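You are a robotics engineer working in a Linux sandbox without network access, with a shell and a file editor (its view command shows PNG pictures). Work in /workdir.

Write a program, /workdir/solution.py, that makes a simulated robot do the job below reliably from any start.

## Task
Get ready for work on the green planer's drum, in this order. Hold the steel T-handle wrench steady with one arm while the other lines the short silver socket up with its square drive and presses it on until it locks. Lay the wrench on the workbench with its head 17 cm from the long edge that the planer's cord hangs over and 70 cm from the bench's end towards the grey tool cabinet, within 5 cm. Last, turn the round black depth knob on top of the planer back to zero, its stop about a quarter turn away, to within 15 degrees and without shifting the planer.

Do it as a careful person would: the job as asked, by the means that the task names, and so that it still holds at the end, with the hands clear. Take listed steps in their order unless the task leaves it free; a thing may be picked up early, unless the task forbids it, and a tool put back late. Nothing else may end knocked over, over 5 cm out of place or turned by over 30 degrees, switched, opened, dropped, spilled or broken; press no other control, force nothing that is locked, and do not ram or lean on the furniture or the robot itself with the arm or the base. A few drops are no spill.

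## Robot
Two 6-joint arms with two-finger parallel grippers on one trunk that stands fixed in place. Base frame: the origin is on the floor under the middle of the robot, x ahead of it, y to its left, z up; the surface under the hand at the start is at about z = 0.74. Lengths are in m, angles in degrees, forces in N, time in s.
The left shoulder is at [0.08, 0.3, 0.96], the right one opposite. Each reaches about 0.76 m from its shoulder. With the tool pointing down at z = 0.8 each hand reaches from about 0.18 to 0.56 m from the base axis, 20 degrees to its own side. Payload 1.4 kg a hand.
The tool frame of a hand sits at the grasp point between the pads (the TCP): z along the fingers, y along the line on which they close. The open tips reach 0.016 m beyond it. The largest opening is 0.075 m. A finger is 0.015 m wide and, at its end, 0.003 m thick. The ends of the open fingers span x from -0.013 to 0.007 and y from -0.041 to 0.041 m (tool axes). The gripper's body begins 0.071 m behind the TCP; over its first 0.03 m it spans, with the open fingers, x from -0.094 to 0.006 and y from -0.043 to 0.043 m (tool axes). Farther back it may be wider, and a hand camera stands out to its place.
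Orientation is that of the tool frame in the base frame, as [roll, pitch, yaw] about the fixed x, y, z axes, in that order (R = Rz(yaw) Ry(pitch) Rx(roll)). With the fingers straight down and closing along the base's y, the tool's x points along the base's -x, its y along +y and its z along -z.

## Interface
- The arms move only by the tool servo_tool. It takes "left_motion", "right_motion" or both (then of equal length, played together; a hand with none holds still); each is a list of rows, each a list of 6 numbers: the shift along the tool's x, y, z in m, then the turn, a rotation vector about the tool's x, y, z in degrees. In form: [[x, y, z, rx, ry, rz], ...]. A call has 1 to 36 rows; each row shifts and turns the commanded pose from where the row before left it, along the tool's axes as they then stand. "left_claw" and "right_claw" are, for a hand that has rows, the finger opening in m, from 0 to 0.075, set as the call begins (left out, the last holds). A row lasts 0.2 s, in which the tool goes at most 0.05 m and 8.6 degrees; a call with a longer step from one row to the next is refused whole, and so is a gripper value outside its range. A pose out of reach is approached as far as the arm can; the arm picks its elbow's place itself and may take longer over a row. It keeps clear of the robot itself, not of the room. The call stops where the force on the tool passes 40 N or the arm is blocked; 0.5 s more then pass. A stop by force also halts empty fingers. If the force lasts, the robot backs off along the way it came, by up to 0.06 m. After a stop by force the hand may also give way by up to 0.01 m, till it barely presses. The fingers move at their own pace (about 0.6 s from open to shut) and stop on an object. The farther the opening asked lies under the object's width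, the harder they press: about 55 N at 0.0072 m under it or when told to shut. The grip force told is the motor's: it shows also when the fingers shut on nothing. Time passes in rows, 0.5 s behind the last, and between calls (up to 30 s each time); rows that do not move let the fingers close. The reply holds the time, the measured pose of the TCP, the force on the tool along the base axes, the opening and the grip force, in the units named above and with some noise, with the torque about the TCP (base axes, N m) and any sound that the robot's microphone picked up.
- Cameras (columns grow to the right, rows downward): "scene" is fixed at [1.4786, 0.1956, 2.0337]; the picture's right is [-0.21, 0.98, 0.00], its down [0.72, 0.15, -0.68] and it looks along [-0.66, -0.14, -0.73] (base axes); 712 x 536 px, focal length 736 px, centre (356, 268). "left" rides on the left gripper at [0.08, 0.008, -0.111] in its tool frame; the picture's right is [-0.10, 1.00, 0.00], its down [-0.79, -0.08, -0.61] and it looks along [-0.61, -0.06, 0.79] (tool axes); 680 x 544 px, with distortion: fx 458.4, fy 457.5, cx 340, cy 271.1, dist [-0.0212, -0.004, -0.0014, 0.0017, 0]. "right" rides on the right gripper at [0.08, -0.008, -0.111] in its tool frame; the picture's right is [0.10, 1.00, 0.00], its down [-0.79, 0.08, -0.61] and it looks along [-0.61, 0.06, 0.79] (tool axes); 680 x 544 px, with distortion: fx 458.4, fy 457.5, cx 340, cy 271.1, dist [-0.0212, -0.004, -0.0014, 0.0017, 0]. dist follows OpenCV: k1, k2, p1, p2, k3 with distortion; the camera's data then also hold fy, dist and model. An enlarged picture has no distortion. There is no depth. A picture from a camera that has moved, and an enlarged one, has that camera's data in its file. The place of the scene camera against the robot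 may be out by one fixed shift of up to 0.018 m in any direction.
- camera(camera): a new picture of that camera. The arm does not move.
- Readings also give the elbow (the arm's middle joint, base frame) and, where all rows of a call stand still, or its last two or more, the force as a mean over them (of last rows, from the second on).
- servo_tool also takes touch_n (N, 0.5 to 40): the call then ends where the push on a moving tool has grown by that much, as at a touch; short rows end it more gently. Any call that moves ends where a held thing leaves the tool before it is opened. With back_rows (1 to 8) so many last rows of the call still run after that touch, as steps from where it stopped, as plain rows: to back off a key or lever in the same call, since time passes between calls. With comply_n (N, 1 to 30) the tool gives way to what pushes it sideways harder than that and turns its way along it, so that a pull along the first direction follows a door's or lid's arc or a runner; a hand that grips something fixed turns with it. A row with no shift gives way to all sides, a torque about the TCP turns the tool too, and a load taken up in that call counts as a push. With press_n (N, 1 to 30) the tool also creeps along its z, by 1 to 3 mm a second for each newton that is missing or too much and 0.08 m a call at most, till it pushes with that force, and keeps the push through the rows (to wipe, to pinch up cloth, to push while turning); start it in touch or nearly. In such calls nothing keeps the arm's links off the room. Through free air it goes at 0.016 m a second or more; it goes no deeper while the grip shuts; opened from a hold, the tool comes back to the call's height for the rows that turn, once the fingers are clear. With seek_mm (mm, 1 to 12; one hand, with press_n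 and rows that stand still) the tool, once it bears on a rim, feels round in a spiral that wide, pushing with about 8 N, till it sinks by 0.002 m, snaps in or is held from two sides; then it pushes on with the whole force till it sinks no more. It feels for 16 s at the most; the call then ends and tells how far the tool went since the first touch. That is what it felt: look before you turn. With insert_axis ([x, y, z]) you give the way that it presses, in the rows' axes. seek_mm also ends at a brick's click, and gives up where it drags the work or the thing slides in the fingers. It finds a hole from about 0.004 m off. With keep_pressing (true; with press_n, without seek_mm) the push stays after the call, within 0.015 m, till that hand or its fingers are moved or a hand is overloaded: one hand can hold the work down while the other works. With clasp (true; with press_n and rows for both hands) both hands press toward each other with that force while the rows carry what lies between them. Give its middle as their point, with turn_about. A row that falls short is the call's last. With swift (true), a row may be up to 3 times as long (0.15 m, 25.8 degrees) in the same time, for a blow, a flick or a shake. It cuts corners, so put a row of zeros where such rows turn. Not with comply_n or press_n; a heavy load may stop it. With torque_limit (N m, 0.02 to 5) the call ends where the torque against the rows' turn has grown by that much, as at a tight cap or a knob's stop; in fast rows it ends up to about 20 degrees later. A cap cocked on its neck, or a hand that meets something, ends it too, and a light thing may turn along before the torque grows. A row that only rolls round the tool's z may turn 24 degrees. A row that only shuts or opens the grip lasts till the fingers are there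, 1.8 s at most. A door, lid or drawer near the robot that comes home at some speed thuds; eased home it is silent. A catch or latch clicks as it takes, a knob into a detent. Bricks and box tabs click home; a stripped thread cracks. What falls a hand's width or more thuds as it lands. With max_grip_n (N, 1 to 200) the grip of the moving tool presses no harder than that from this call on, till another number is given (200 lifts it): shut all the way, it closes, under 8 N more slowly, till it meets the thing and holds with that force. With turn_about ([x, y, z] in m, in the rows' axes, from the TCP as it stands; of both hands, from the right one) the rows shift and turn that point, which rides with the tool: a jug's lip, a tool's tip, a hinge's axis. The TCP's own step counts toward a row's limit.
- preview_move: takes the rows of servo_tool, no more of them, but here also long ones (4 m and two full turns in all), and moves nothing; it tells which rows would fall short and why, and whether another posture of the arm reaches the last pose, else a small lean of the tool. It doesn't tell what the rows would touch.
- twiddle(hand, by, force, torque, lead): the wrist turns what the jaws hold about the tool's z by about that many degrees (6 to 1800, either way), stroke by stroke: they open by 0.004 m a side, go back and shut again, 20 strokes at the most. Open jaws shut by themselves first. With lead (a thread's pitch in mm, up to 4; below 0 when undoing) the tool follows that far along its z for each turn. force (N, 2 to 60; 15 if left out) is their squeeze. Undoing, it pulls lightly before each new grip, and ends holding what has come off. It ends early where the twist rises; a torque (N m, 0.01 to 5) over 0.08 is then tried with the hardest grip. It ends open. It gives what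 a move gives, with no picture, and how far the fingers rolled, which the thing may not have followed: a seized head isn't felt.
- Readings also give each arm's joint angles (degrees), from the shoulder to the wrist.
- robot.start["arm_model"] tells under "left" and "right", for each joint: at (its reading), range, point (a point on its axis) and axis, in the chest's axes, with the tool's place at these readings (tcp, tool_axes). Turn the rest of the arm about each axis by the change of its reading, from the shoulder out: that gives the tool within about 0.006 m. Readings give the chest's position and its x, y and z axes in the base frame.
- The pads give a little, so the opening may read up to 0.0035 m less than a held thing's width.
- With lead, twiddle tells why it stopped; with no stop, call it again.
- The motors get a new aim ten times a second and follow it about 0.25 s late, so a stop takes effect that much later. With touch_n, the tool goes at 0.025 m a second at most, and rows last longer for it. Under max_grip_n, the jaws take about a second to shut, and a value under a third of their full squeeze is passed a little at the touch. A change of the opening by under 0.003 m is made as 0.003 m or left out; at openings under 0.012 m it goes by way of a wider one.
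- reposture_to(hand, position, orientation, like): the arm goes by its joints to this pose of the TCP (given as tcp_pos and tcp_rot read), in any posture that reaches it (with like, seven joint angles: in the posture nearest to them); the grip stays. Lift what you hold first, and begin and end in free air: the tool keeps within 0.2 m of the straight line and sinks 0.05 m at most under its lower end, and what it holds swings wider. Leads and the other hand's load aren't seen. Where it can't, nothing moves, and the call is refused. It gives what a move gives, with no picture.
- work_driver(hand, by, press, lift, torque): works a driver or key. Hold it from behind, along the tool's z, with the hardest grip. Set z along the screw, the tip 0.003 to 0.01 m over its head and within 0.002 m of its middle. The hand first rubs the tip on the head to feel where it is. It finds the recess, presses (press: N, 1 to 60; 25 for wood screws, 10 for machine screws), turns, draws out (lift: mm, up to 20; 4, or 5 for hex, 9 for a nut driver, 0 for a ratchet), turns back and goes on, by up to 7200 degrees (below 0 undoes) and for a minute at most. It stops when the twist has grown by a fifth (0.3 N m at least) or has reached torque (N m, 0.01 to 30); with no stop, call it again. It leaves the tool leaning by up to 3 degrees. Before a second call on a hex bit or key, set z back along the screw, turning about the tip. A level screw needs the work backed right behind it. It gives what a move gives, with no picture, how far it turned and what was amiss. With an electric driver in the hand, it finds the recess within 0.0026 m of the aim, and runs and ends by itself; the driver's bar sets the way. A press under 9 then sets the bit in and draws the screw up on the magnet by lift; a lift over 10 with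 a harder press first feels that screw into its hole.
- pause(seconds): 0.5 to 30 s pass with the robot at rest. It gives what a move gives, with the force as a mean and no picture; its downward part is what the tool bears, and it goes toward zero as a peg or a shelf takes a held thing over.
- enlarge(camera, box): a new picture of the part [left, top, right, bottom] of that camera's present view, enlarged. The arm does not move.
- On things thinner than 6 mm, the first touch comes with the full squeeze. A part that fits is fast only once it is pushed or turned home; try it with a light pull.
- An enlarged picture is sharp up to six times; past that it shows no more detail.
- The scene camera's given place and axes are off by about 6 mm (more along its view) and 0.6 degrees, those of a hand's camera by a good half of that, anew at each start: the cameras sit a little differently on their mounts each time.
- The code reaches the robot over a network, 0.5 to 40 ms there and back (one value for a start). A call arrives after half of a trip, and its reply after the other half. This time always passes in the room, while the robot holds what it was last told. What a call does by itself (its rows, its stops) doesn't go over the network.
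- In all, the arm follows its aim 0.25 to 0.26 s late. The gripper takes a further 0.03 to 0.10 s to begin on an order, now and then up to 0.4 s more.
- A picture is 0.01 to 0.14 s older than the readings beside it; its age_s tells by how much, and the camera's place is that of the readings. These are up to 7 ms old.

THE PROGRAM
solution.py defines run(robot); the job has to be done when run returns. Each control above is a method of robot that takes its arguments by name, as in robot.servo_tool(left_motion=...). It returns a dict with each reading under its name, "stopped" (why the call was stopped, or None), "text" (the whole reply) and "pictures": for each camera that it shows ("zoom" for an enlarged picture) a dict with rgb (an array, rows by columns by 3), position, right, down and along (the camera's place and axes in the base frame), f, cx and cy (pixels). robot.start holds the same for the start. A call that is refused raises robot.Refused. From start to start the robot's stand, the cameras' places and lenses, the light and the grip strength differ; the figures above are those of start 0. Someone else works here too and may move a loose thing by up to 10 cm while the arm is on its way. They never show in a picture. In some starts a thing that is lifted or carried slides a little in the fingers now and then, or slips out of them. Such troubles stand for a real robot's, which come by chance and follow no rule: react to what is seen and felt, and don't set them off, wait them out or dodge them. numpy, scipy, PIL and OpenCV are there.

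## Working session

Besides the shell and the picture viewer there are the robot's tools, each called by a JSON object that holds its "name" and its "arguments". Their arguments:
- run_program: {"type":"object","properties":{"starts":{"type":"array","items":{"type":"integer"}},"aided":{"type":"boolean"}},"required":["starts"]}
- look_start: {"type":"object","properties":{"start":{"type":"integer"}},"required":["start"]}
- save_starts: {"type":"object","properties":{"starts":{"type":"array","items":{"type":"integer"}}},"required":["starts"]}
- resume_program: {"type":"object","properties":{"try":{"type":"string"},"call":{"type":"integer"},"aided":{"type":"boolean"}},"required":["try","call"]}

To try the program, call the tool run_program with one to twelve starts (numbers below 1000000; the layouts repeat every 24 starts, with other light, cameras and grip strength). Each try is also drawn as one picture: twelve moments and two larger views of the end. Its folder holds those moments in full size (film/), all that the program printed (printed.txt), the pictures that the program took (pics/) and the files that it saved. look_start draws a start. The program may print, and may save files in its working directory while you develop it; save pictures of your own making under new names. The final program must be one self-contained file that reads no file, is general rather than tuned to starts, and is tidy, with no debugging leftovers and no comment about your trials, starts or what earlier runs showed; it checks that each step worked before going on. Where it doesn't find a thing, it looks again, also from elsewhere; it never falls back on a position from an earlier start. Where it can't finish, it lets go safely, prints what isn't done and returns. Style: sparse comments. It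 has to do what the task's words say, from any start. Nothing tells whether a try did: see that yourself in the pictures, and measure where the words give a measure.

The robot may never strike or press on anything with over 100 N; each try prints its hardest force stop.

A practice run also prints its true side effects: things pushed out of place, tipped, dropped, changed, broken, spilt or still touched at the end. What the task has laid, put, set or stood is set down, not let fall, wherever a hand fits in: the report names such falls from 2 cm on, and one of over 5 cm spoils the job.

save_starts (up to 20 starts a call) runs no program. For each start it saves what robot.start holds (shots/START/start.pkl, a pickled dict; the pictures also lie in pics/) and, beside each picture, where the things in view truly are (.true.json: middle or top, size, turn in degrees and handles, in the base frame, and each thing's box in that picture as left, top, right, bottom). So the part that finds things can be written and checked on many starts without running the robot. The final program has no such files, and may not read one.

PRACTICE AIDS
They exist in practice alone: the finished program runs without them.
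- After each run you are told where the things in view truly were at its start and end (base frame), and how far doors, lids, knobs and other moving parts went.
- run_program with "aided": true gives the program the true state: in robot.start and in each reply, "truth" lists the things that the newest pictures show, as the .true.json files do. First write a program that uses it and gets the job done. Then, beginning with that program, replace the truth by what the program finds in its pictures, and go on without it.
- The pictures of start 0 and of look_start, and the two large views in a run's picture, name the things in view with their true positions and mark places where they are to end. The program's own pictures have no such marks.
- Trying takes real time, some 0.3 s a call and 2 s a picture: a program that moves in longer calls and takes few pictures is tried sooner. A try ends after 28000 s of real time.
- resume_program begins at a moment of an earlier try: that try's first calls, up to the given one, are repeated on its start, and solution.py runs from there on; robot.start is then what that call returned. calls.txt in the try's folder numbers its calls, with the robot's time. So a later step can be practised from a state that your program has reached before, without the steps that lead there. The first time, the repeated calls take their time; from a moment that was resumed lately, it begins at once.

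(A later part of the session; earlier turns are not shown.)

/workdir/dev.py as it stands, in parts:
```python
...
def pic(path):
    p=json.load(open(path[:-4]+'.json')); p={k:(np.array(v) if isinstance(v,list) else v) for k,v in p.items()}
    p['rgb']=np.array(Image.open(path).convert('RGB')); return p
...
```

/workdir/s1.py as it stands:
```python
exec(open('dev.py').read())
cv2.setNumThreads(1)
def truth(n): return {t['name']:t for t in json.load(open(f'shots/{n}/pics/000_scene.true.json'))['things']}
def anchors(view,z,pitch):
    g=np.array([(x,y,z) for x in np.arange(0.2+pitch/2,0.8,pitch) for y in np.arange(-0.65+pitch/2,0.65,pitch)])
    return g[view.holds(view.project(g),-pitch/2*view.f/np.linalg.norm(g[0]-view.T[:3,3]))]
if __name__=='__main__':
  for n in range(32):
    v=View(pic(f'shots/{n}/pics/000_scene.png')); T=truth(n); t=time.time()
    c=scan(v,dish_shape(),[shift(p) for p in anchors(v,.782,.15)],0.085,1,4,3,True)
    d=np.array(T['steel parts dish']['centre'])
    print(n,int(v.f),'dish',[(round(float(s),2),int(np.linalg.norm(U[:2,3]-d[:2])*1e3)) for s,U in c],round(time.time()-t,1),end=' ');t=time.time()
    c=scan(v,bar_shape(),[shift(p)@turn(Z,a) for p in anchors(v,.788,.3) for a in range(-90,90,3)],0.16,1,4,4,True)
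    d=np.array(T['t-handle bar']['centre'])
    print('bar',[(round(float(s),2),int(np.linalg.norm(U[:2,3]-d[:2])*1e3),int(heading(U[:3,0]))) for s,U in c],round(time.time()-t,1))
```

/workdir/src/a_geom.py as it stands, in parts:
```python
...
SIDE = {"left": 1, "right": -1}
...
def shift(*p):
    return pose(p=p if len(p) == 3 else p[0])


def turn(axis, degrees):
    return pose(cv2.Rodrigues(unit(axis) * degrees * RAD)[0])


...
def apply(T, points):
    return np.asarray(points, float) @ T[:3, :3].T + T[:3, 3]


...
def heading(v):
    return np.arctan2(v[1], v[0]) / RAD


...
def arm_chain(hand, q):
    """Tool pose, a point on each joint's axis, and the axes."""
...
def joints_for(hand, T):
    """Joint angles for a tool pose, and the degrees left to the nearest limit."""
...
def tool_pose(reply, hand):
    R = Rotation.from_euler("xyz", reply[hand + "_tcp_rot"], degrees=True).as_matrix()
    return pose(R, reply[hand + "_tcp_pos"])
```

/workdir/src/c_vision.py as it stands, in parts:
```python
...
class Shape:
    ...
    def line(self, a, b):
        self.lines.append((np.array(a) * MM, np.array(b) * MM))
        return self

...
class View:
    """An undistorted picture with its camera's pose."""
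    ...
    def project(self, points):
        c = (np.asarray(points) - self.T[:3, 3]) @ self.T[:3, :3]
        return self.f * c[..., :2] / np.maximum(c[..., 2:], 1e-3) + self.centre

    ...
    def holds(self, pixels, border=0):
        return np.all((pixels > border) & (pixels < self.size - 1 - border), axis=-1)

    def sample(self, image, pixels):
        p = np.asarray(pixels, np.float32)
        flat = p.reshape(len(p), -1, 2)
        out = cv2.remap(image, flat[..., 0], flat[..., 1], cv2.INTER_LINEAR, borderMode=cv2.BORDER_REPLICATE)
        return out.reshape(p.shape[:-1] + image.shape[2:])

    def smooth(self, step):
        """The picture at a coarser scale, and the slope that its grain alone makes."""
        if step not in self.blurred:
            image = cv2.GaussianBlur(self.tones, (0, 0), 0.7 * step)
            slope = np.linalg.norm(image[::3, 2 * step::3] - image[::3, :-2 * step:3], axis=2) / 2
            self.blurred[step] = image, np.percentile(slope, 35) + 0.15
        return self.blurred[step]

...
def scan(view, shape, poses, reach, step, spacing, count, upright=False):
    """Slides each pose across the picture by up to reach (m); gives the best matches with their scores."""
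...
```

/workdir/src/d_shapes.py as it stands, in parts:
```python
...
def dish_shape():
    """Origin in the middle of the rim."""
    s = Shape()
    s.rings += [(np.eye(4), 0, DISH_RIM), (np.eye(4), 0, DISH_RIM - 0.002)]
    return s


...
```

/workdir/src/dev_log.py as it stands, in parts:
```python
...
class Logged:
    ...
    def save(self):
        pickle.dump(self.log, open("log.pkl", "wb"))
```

View /workdir/view/a.png

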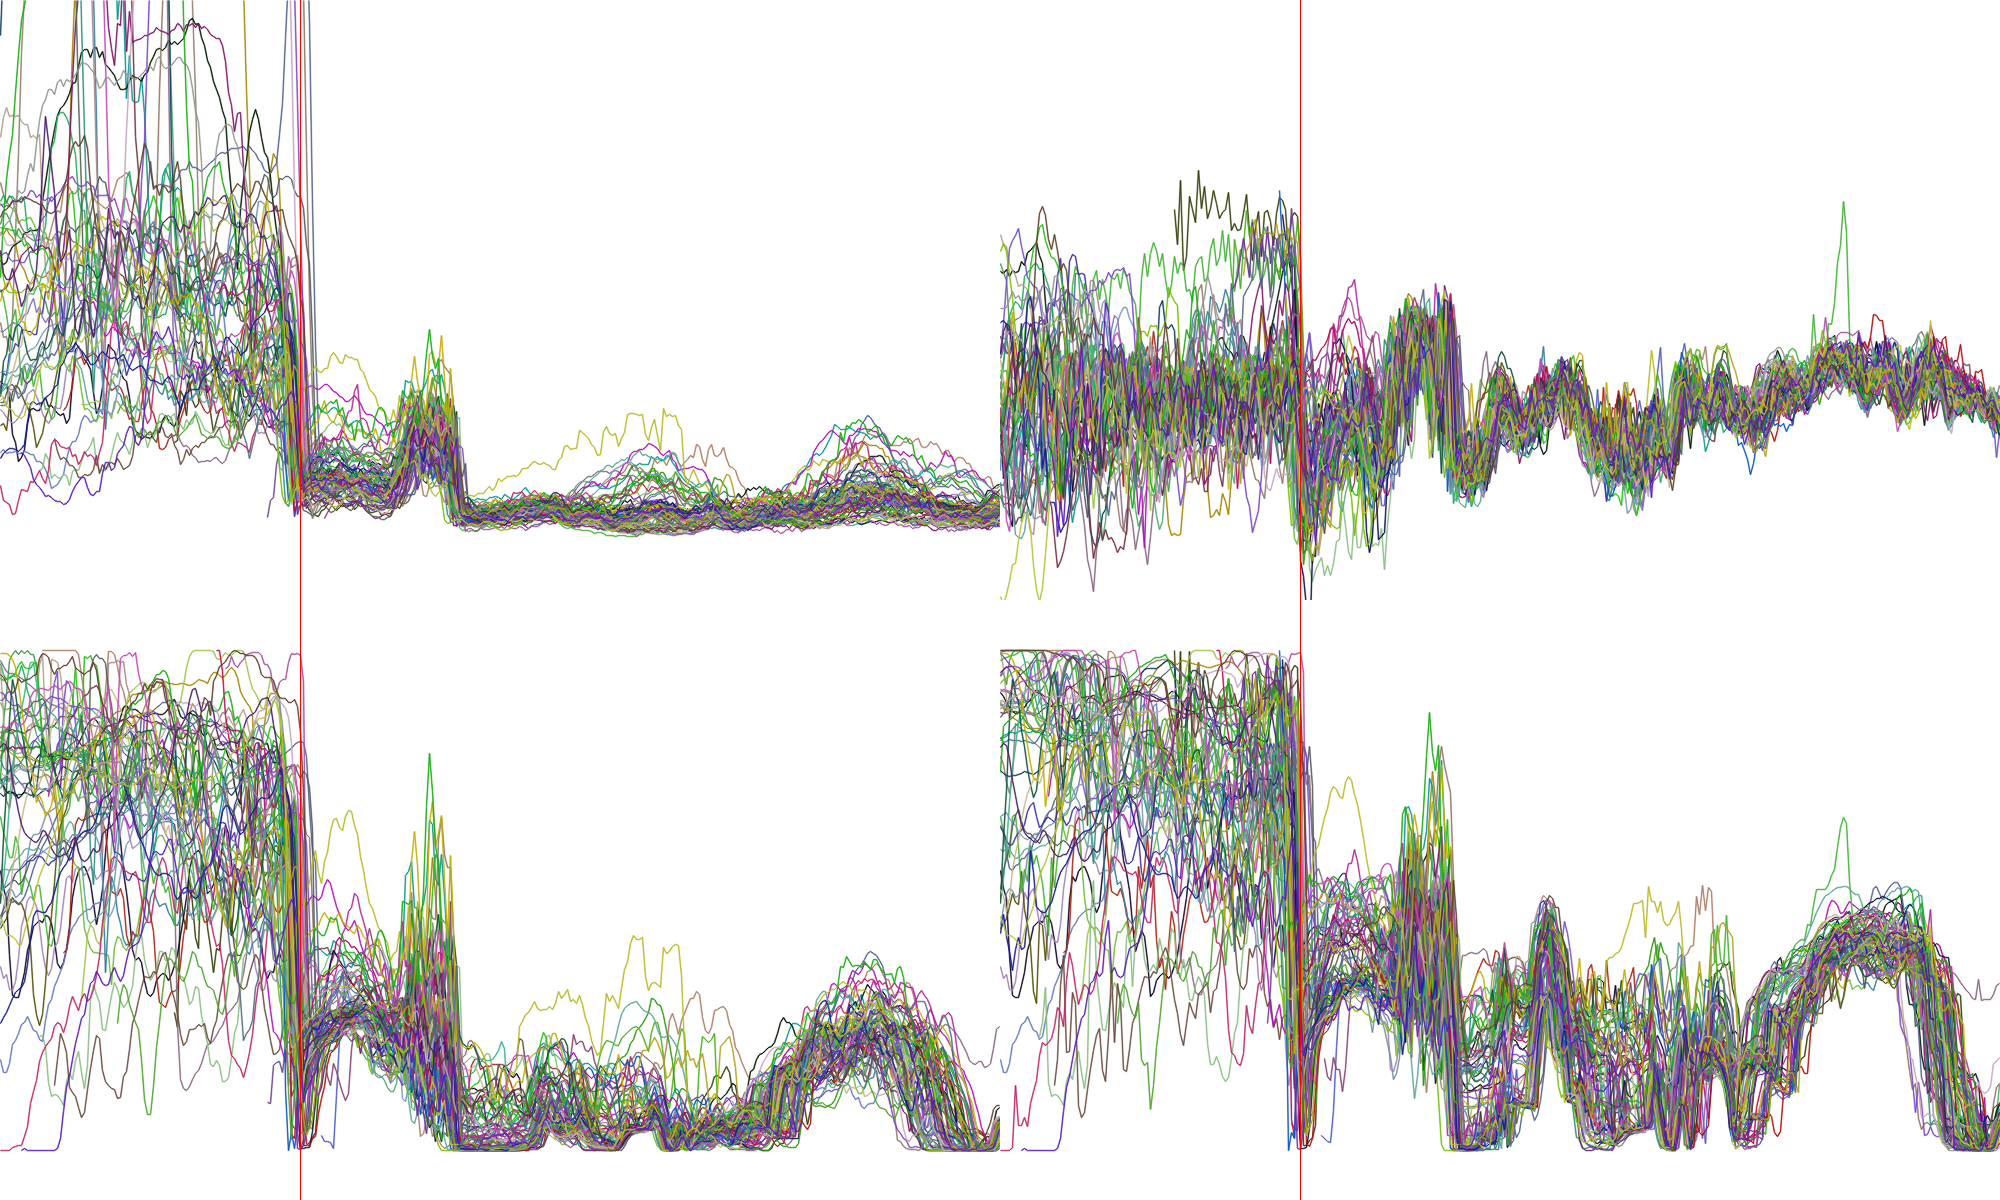

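```bash
cd /workdir; export OMP_NUM_THREADS=1 OPENBLAS_NUM_THREADS=1; cat > src/e_bench.py <<'E'


# ---------------------------------------------------------------- the bench and the dial

CELL = 0.003


def from_above(view, T, xs, ys):
    """The picture's tones on a grid in the plane z = 0 of frame T, and the grid's pixels."""
    pixels = view.project(apply(T, np.stack(np.broadcast_arrays(xs[:, None], ys, 0), -1)))
    return view.sample(view.smooth(1)[0], pixels), pixels


def long_edge(view):
    """A frame on the bench's near edge, x into the top: there speckled floor gives way to plain wood."""
    xs, ys, found = np.arange(0.05, 0.55, CELL), np.arange(-0.6, 0.6, CELL), []
    for yaw in np.arange(-10, 10.1, 0.5):
        T = shift(0, 0, BENCH) @ turn(Z, yaw)
        tones, pixels = from_above(view, T, xs, ys)
        tone = tones[..., 0]
        rough = np.log(np.sqrt(cv2.blur((tone - cv2.blur(tone, (7, 1))) ** 2, (9, 1)) + 0.01) / tone)
        profile = np.percentile(np.where(view.holds(pixels), rough, 0), (25, 35, 45), axis=1).mean(0)
        mean = np.convolve(profile, np.ones(6) / 6, "valid")
        step = mean[:-6] - mean[6:]
        found.append((step.max(), T @ shift(xs[step.argmax() + 6] - CELL / 2, 0, 0), step))
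    return max(found, key=lambda f: f[0])


def bench_end(view, edge, clear):
    """Follows the plain wood along the near edge to the right; gives the y where it is seen to end, or None."""
    xs, ys = np.arange(0.015, 0.1, CELL), np.arange(0, -1.1, -CELL)
    tones, pixels = from_above(view, edge, xs, ys)
    seen = view.holds(pixels, 2) & (view.sample(clear, pixels) > 0)
    seen = ~maximum_filter(~seen, (1, 3))
    slope = np.linalg.norm(gaussian_filter1d(tones, 1, axis=1, order=1), axis=2)
    shown = seen.sum(0) >= 12
    crossing = np.array([np.percentile(s[k], 30) if k.any() else 0 for s, k in zip(slope.T, seen.T)])
    if shown.sum() < 20:
        return None
    usual = np.percentile(crossing[shown], 20)
    return ys, np.where(shown, crossing / usual, np.nan)


def clear_of_arms(view, reply):
    """A mask of the picture that leaves out both arms."""
    mask = np.ones(view.rgb.shape[:2], np.uint8)
    for hand in SIDE:
        T, joints, _ = arm_chain(hand, joints_for(hand, tool_pose(reply, hand))[0])
        gripper = apply(T, [(-0.045, 0, -0.1), (0.06, 0, -0.12), (0, 0, -0.01)])
        for a, b in list(zip(joints, joints[1:])) + [(joints[-1], p) for p in gripper]:
            thickness = 0.13 * view.f / np.linalg.norm(b - view.T[:3, 3])
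            cv2.line(mask, *view.project([a, b]).astype(int).tolist(), 0, int(thickness))
    return mask
E
cat > s3.py <<'E'
exec(open('s1.py').read().split("if __name__")[0])
def second(r):
    sc=r[2].copy(); i=sc.argmax(); sc[max(0,i-8):i+8]=0; return '%.2f/%.2f'%(r[0],sc.max())
A=np.full((900,2000,3),255,np.uint8);rng=np.random.default_rng(0); ims=[]
for n in range(72):
    v=View(pic(f'shots/{n}/pics/000_scene.png')); T=truth(n); t=time.time(); st=pickle.load(open(f'shots/{n}/start.pkl','rb'))
    d=np.array(T['steel parts dish']['centre']); x0,y0=d[0]-.3,d[1]-.57
    c=scan(v,dish_shape(),[shift(p) for p in anchors(v,.782,.15)],0.085,1,4,3,True); off=(c[0][1][:2,3]-d[:2])*1e3
    a=long_edge(v); E=a[1]
    m=clear_of_arms(v,st)
    if n in (5,22,1,17): ims.append((v.rgb*(0.6+0.4*m[...,None])).astype(np.uint8))
    ys,p=bench_end(v,E,m); col=tuple(rng.integers(0,200,3).tolist())
    u=(ys-y0-off[1]/1e3+.3)*2000; w=850-np.log(p)*200
    for i in range(len(u)-1):
        if np.isfinite(w[i:i+2]).all(): cv2.line(A,(int(u[i]),int(w[i])),(int(u[i+1]),int(w[i+1])),col,1,cv2.LINE_AA)
    e=(apply(E,[.17,0,0])[0]-x0-.17)*1e3-off[0]
    print(n,second(a),'%.1f'%heading(E[:3,0]),round(e),end=' | ' if n%5!=4 else '\n')
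for k in (2,4,8,16): cv2.line(A,(0,int(850-np.log(k)*200)),(2000,int(850-np.log(k)*200)),(255,0,0),1)
Image.fromarray(np.vstack([A,cv2.resize(np.hstack(ims),(2000,376))])).save('view/a.png')
E
python s3.py
```

```text
0 1.85/0.33 1.0 1 | 1 1.96/0.82 -0.5 8 | 2 1.94/0.27 -0.5 2 | 3 2.13/0.55 -1.0 5 | 4 2.00/0.48 0.5 -2
5 1.80/0.44 0.5 9 | 6 2.33/0.37 -0.5 0 | 7 1.85/0.39 0.0 0 | 8 1.86/0.29 0.5 -3 | 9 1.93/0.31 0.0 -4
10 2.11/0.38 -0.5 1 | 11 1.90/0.27 0.5 -7 | 12 1.76/0.27 1.0 -3 | 13 1.76/0.21 0.0 2 | 14 1.48/0.63 0.5 -4
15 1.89/0.70 -0.5 2 | 16 1.88/0.26 -0.5 4 | 17 2.09/0.33 0.5 5 | 18 1.74/0.51 0.5 -2 | 19 1.67/0.45 0.0 2
20 2.02/0.56 -0.5 4 | 21 2.01/0.41 0.5 5 | 22 1.58/0.29 -0.5 2 | 23 2.01/0.51 0.0 -3 | 24 1.52/0.64 1.0 6
25 1.73/0.59 0.0 -5 | 26 1.97/0.35 0.0 -6 | 27 2.16/0.29 0.0 1 | 28 1.80/0.33 1.0 -3 | 29 1.93/0.35 0.0 2
30 1.90/0.58 0.0 -1 | 31 2.08/0.31 0.0 -2 | 32 2.00/0.57 -0.5 -6 | 33 1.82/0.29 0.5 4 | 34 1.92/0.45 0.0 1
35 1.55/0.13 -0.5 5 | 36 2.12/0.34 -0.5 2 | 37 1.69/0.22 0.0 -3 | 38 2.01/0.72 0.0 8 | 39 1.70/0.24 0.5 1
40 1.74/0.25 1.0 2 | 41 1.94/0.56 1.0 2 | 42 1.71/0.52 0.5 -1 | 43 2.14/0.50 0.0 2 | 44 1.89/0.30 -1.5 -12
45 1.75/0.16 0.0 -10 | 46 1.79/0.74 0.0 0 | 47 2.00/0.69 0.0 -11 | 48 1.40/0.38 1.5 8 | 49 1.57/0.14 0.5 -6
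50 1.89/0.31 -0.5 -8 | 51 1.72/0.54 0.0 0 | 52 1.83/0.34 -0.5 -5 | 53 1.50/0.73 0.0 -9 | 54 2.13/0.31 0.0 4
55 2.30/0.72 0.0 2 | 56 1.78/0.30 0.0 2 | 57 1.44/0.42 -0.5 3 | 58 2.08/0.18 0.0 -1 | 59 1.97/0.54 1.0 -2
60 1.83/0.45 0.5 3 | 61 2.06/0.32 -1.0 1 | 62 1.90/0.36 0.5 1 | 63 1.46/0.40 0.0 4 | 64 1.54/0.39 0.5 -7
65 1.71/0.37 0.5 6 | 66 1.86/0.58 -0.5 0 | 67 1.85/0.24 0.0 8 | 68 1.95/0.46 -0.5 4 | 69 1.80/0.54 -0.5 0
70 1.81/0.26 -0.5 8 | 71 1.65/0.52 1.0 2 | 
```

View /workdir/view/a.png

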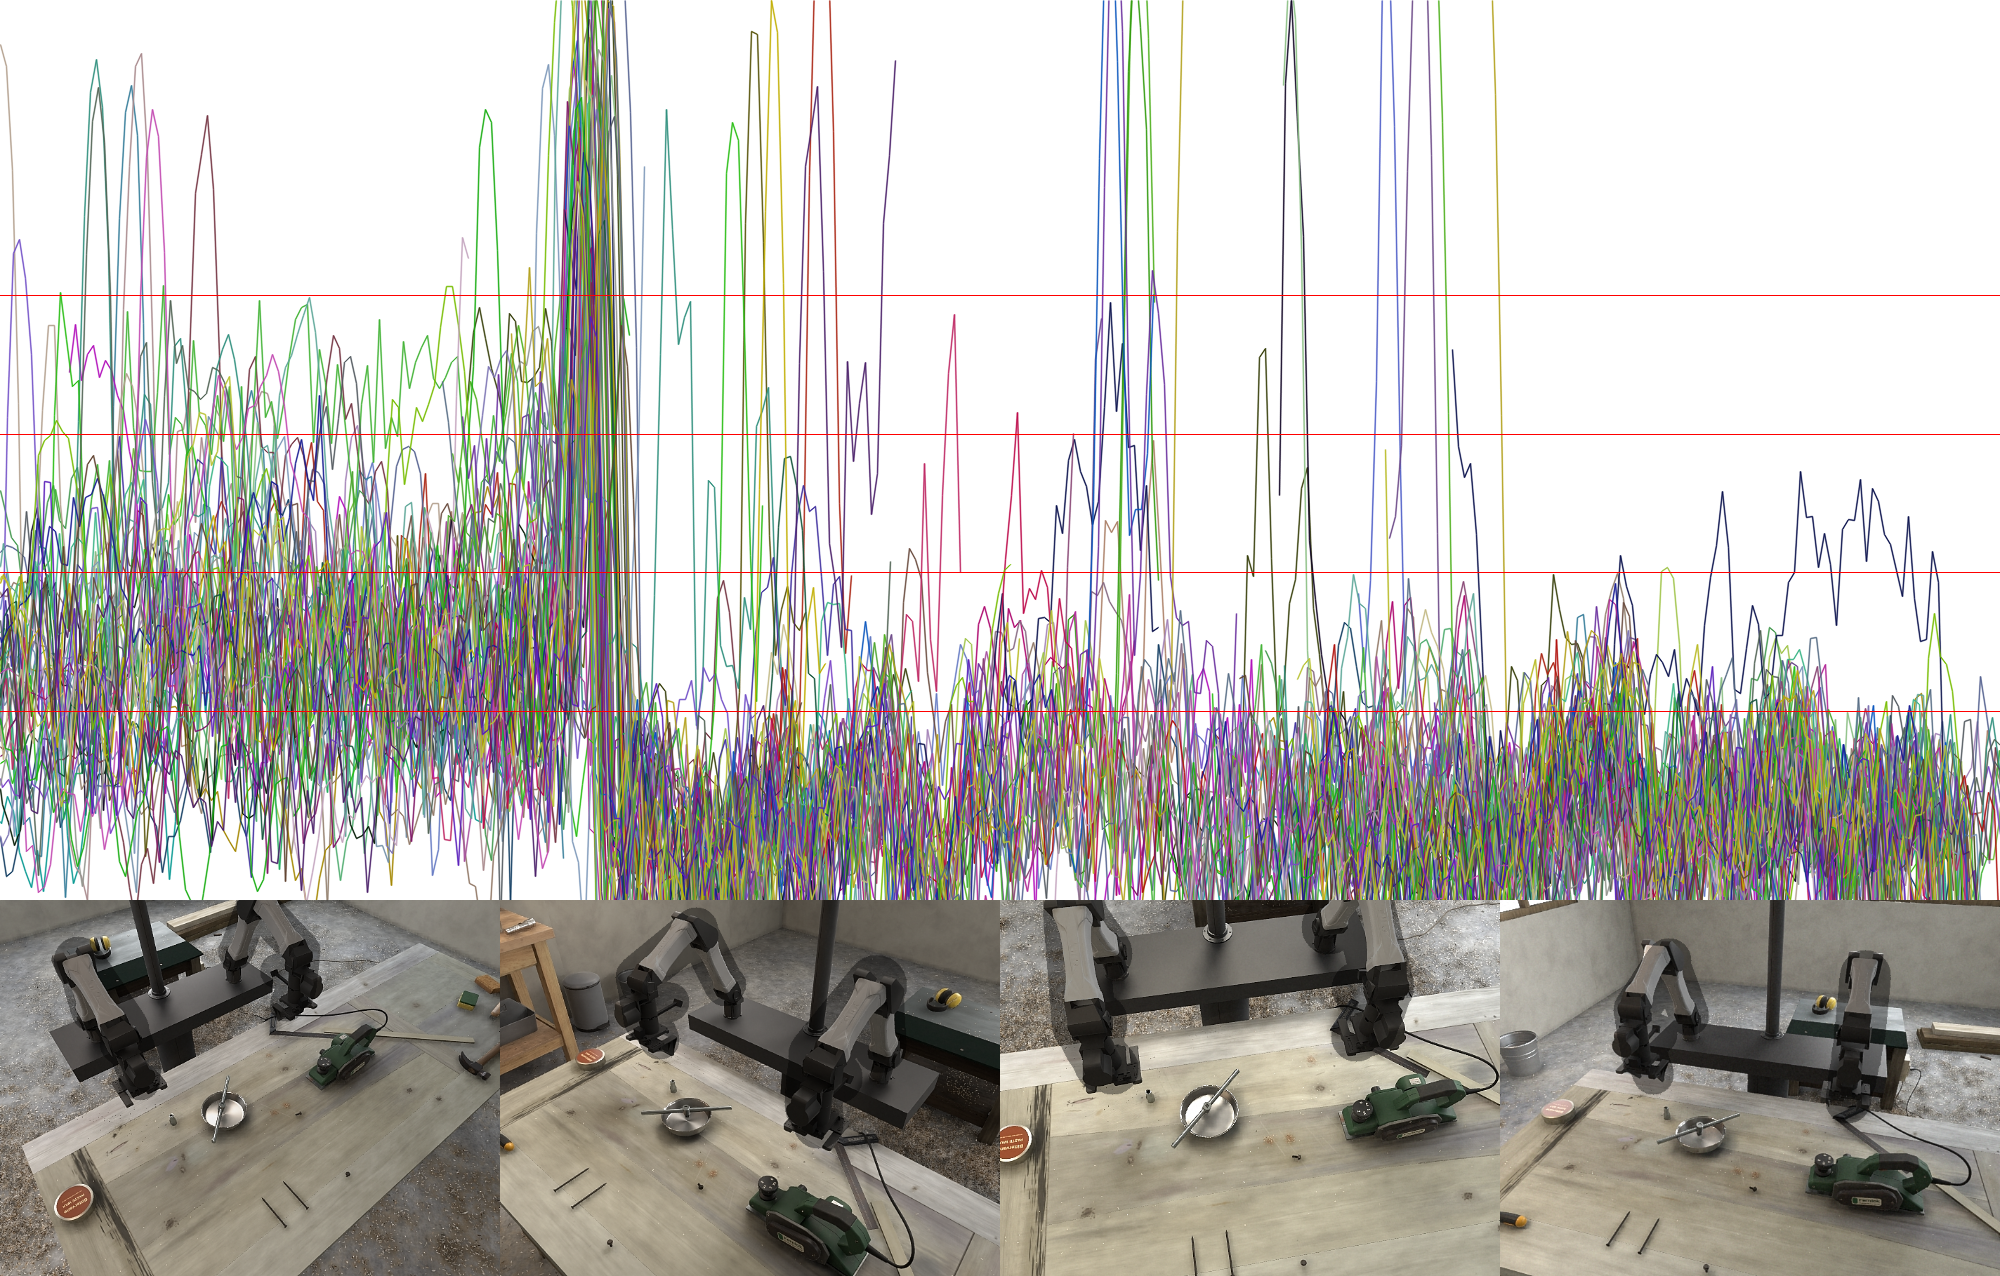

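```bash
cd /workdir; ls; ls src; cat src/a_geom.py src/b_body.py
```

```text
__pycache__
cal.py
chk.py
dev.py
g1.py
g2.py
g3.py
g4.py
g5.py
g6.py
g7.py
g8.py
g9.py
j1.py
k1.py
k2.py
k3.py
k4.py
mk.sh
mont.py
old
pics
runs
s1.py
s2.py
s3.py
s4.py
s5.py
shots
solution.py
src
start0
view
a_geom.py
b_body.py
c_vision.py
d_shapes.py
dev_log.py
e_bench.py
x_exp1.py
x_main.py
x_res.py
import cv2
import numpy as np
from scipy.ndimage import gaussian_filter1d, maximum_filter, uniform_filter1d
from scipy.spatial import ConvexHull
from scipy.spatial.transform import Rotation

X, Y, Z = np.eye(3)
RAD = np.pi / 180
SIDE = {"left": 1, "right": -1}
OTHER = {"left": "right", "right": "left"}


# ---------------------------------------------------------------- geometry

def unit(v):
    v = np.asarray(v, float)
    return v / (np.linalg.norm(v, axis=-1, keepdims=True) + 1e-12)


def pose(R=np.eye(3), p=(0, 0, 0)):
    T = np.eye(4)
    T[:3, :3], T[:3, 3] = R, p
    return T


def shift(*p):
    return pose(p=p if len(p) == 3 else p[0])


def turn(axis, degrees):
    return pose(cv2.Rodrigues(unit(axis) * degrees * RAD)[0])


def inv(T):
    return pose(T[:3, :3].T, -T[:3, :3].T @ T[:3, 3])


def apply(T, points):
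    return np.asarray(points, float) @ T[:3, :3].T + T[:3, 3]


def frame(p, z, x):
    z = unit(z)
    x = unit(x - z * (x @ z))
    return pose(np.c_[x, np.cross(z, x), z], p)


def rotvec(T):
    return Rotation.from_matrix(T[:3, :3]).as_rotvec() / RAD


def twist(T):
    """Shift in m and rotation vector in degrees."""
    return np.r_[T[:3, 3], rotvec(T)]


def untwist(v):
    return pose(cv2.Rodrigues(np.asarray(v[3:6], float) * RAD)[0], v[:3])


def gap(A, B):
    v = twist(inv(A) @ B)
    return np.linalg.norm(v[:3]), np.linalg.norm(v[3:])


def blend(A, B, t):
    return A @ untwist(t * twist(inv(A) @ B))


def wrap(angle, period=360):
    return (angle + period / 2) % period - period / 2


def heading(v):
    return np.arctan2(v[1], v[0]) / RAD


def level(degrees):
    return np.array([np.cos(degrees * RAD), np.sin(degrees * RAD), 0])


# ---------------------------------------------------------------- arm kinematics

UPPER, FORE, FORE_BEND, LINK = 0.264, 0.2523, 13.75, 0.074
WRIST_TO_TCP = np.array([0.0442, 0, 0.1665])
Q_LOW = np.array([-148, -88, 20, -88, -88, -118])
Q_HIGH = np.array([148, 118, 175, 88, 88, 118])


def arm_root(hand):
    return np.array([0.06, 0.3 * SIDE[hand], 0.96])


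def arm_chain(hand, q):
    """Tool pose, a point on each joint's axis, and the axes."""
    out, across = level(q[0]), level(q[0] + 90)
    points = [arm_root(hand), arm_root(hand) + 0.02 * out]
    pitch = q[1] + q[2] + q[3]
    for length, a in ((UPPER, q[1]), (FORE, q[1] + q[2] - FORE_BEND), (LINK, pitch)):
        points.append(points[-1] + length * (np.sin(a * RAD) * out + np.cos(a * RAD) * Z))
    wrist = shift(points[-1]) @ turn(Z, q[0]) @ turn(Y, pitch) @ turn(X, q[4])
    axes = [Z, across, across, across, wrist[:3, 0], wrist[:3, 2]]
    return wrist @ turn(Z, q[5]) @ shift(WRIST_TO_TCP), np.array(points + points[-1:]), np.array(axes)


def joints_for(hand, T):
    """Joint angles for a tool pose, and the degrees left to the nearest limit."""
    w = apply(T, -WRIST_TO_TCP) - arm_root(hand)
    yaw = heading(w)
    M = turn(Z, -yaw)[:3, :3] @ T[:3, :3]
    pitch = np.arctan2(M[0, 2], M[2, 2]) % (2 * np.pi)
    r = np.hypot(w[0], w[1]) - 0.02 - LINK * np.sin(pitch)
    h = w[2] - LINK * np.cos(pitch)
    span = np.hypot(r, h)
    bend = np.arccos(np.clip((span ** 2 - UPPER ** 2 - FORE ** 2) / (2 * UPPER * FORE), -1, 1))
    lift = np.arctan2(r, h) - np.arctan2(FORE * np.sin(bend), UPPER + FORE * np.cos(bend))
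    q = np.array([0, lift, bend, pitch - lift - bend, -np.arcsin(np.clip(M[1, 2], -1, 1)),
                  np.arctan2(M[1, 0], M[1, 1])]) / RAD + [yaw, 0, FORE_BEND, -FORE_BEND, 0, 0]
    spare = min((q - Q_LOW).min(), (Q_HIGH - q).min()) - 1000 * max(0, span - UPPER - FORE)
    return q, spare


def tool_pose(reply, hand):
    R = Rotation.from_euler("xyz", reply[hand + "_tcp_rot"], degrees=True).as_matrix()
    return pose(R, reply[hand + "_tcp_pos"])


# ---------------------------------------------------------------- moving

STIFFNESS = np.array([80, 80, 80, 20, 20, 10]) * RAD    # N m per degree
STICTION = np.array([0.25, 0.85, 0.55, 0.5, 0.3, 0.3])  # degrees by which a joint trails its aim
OPEN = 0.075


class Trouble(Exception):
    pass


def eased(n):
    t = np.arange(1, n + 1) / n
    return t * t * (3 - 2 * t)


def yielding(hand, q, force, point):
    """Degrees by which the joints' aims must lead so that a point of the tool exerts a force."""
    T, points, axes = arm_chain(hand, q)
    return (axes * np.cross(apply(T, point) - points, force)).sum(1) / STIFFNESS


class Body:
    """Both arms. The soft joints rest off their aims, so aims and wanted readings are kept apart."""

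    def __init__(self, robot):
        self.robot, self.reply = robot, robot.start
        self.aim = {h: self.tool(h) for h in SIDE}
        self.want = dict(self.aim)
        self.trim = {h: np.zeros(6) for h in SIDE}
        self.load = {h: (0, np.zeros(3)) for h in SIDE}

    def tool(self, hand):
        return tool_pose(self.reply, hand)

    def joints(self, hand):
        return joints_for(hand, self.tool(hand))[0]

    def width(self, hand):
        return self.reply[hand + "_grip_width"]

    def force(self, hand):
        return np.array(self.reply.get(hand + "_mean force", self.reply[hand + "_force"]))

    def aim_for(self, hand, T):
        q = joints_for(hand, T)[0]
        weight, point = self.load[hand]
        return q + self.trim[hand] + yielding(hand, q, weight * Z, point)

    def play(self, paths, **options):
        """Runs the hands through equally long lists of joint aims; False if that was cut short."""
        poses = {h: [self.aim[h]] + [arm_chain(h, q)[0] for q in path] for h, path in paths.items()}
        rows = {h: [] for h in paths}
        for i in range(len(next(iter(paths.values())))):
            n = 1 + int(max(np.max(np.divide(gap(p[i], p[i + 1]), (0.049, 8.5))) for p in poses.values()))
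            for h, p in poses.items():
                parts = [blend(p[i], p[i + 1], k / n) for k in range(n + 1)]
                rows[h] += [twist(inv(a) @ b).tolist() for a, b in zip(parts, parts[1:])]
        for i in range(0, len(next(iter(rows.values()))), 36):
            self.reply = self.robot.servo_tool(**{h + "_motion": r[i:i + 36] for h, r in rows.items()}, **options)
            if self.reply["stopped"]:
                print("Stopped:", self.reply["stopped"])
                for h in paths:
                    self.aim[h] = self.want[h] = self.tool(h)
                return False
        self.aim.update({h: p[-1] for h, p in poses.items()})
        return True
```

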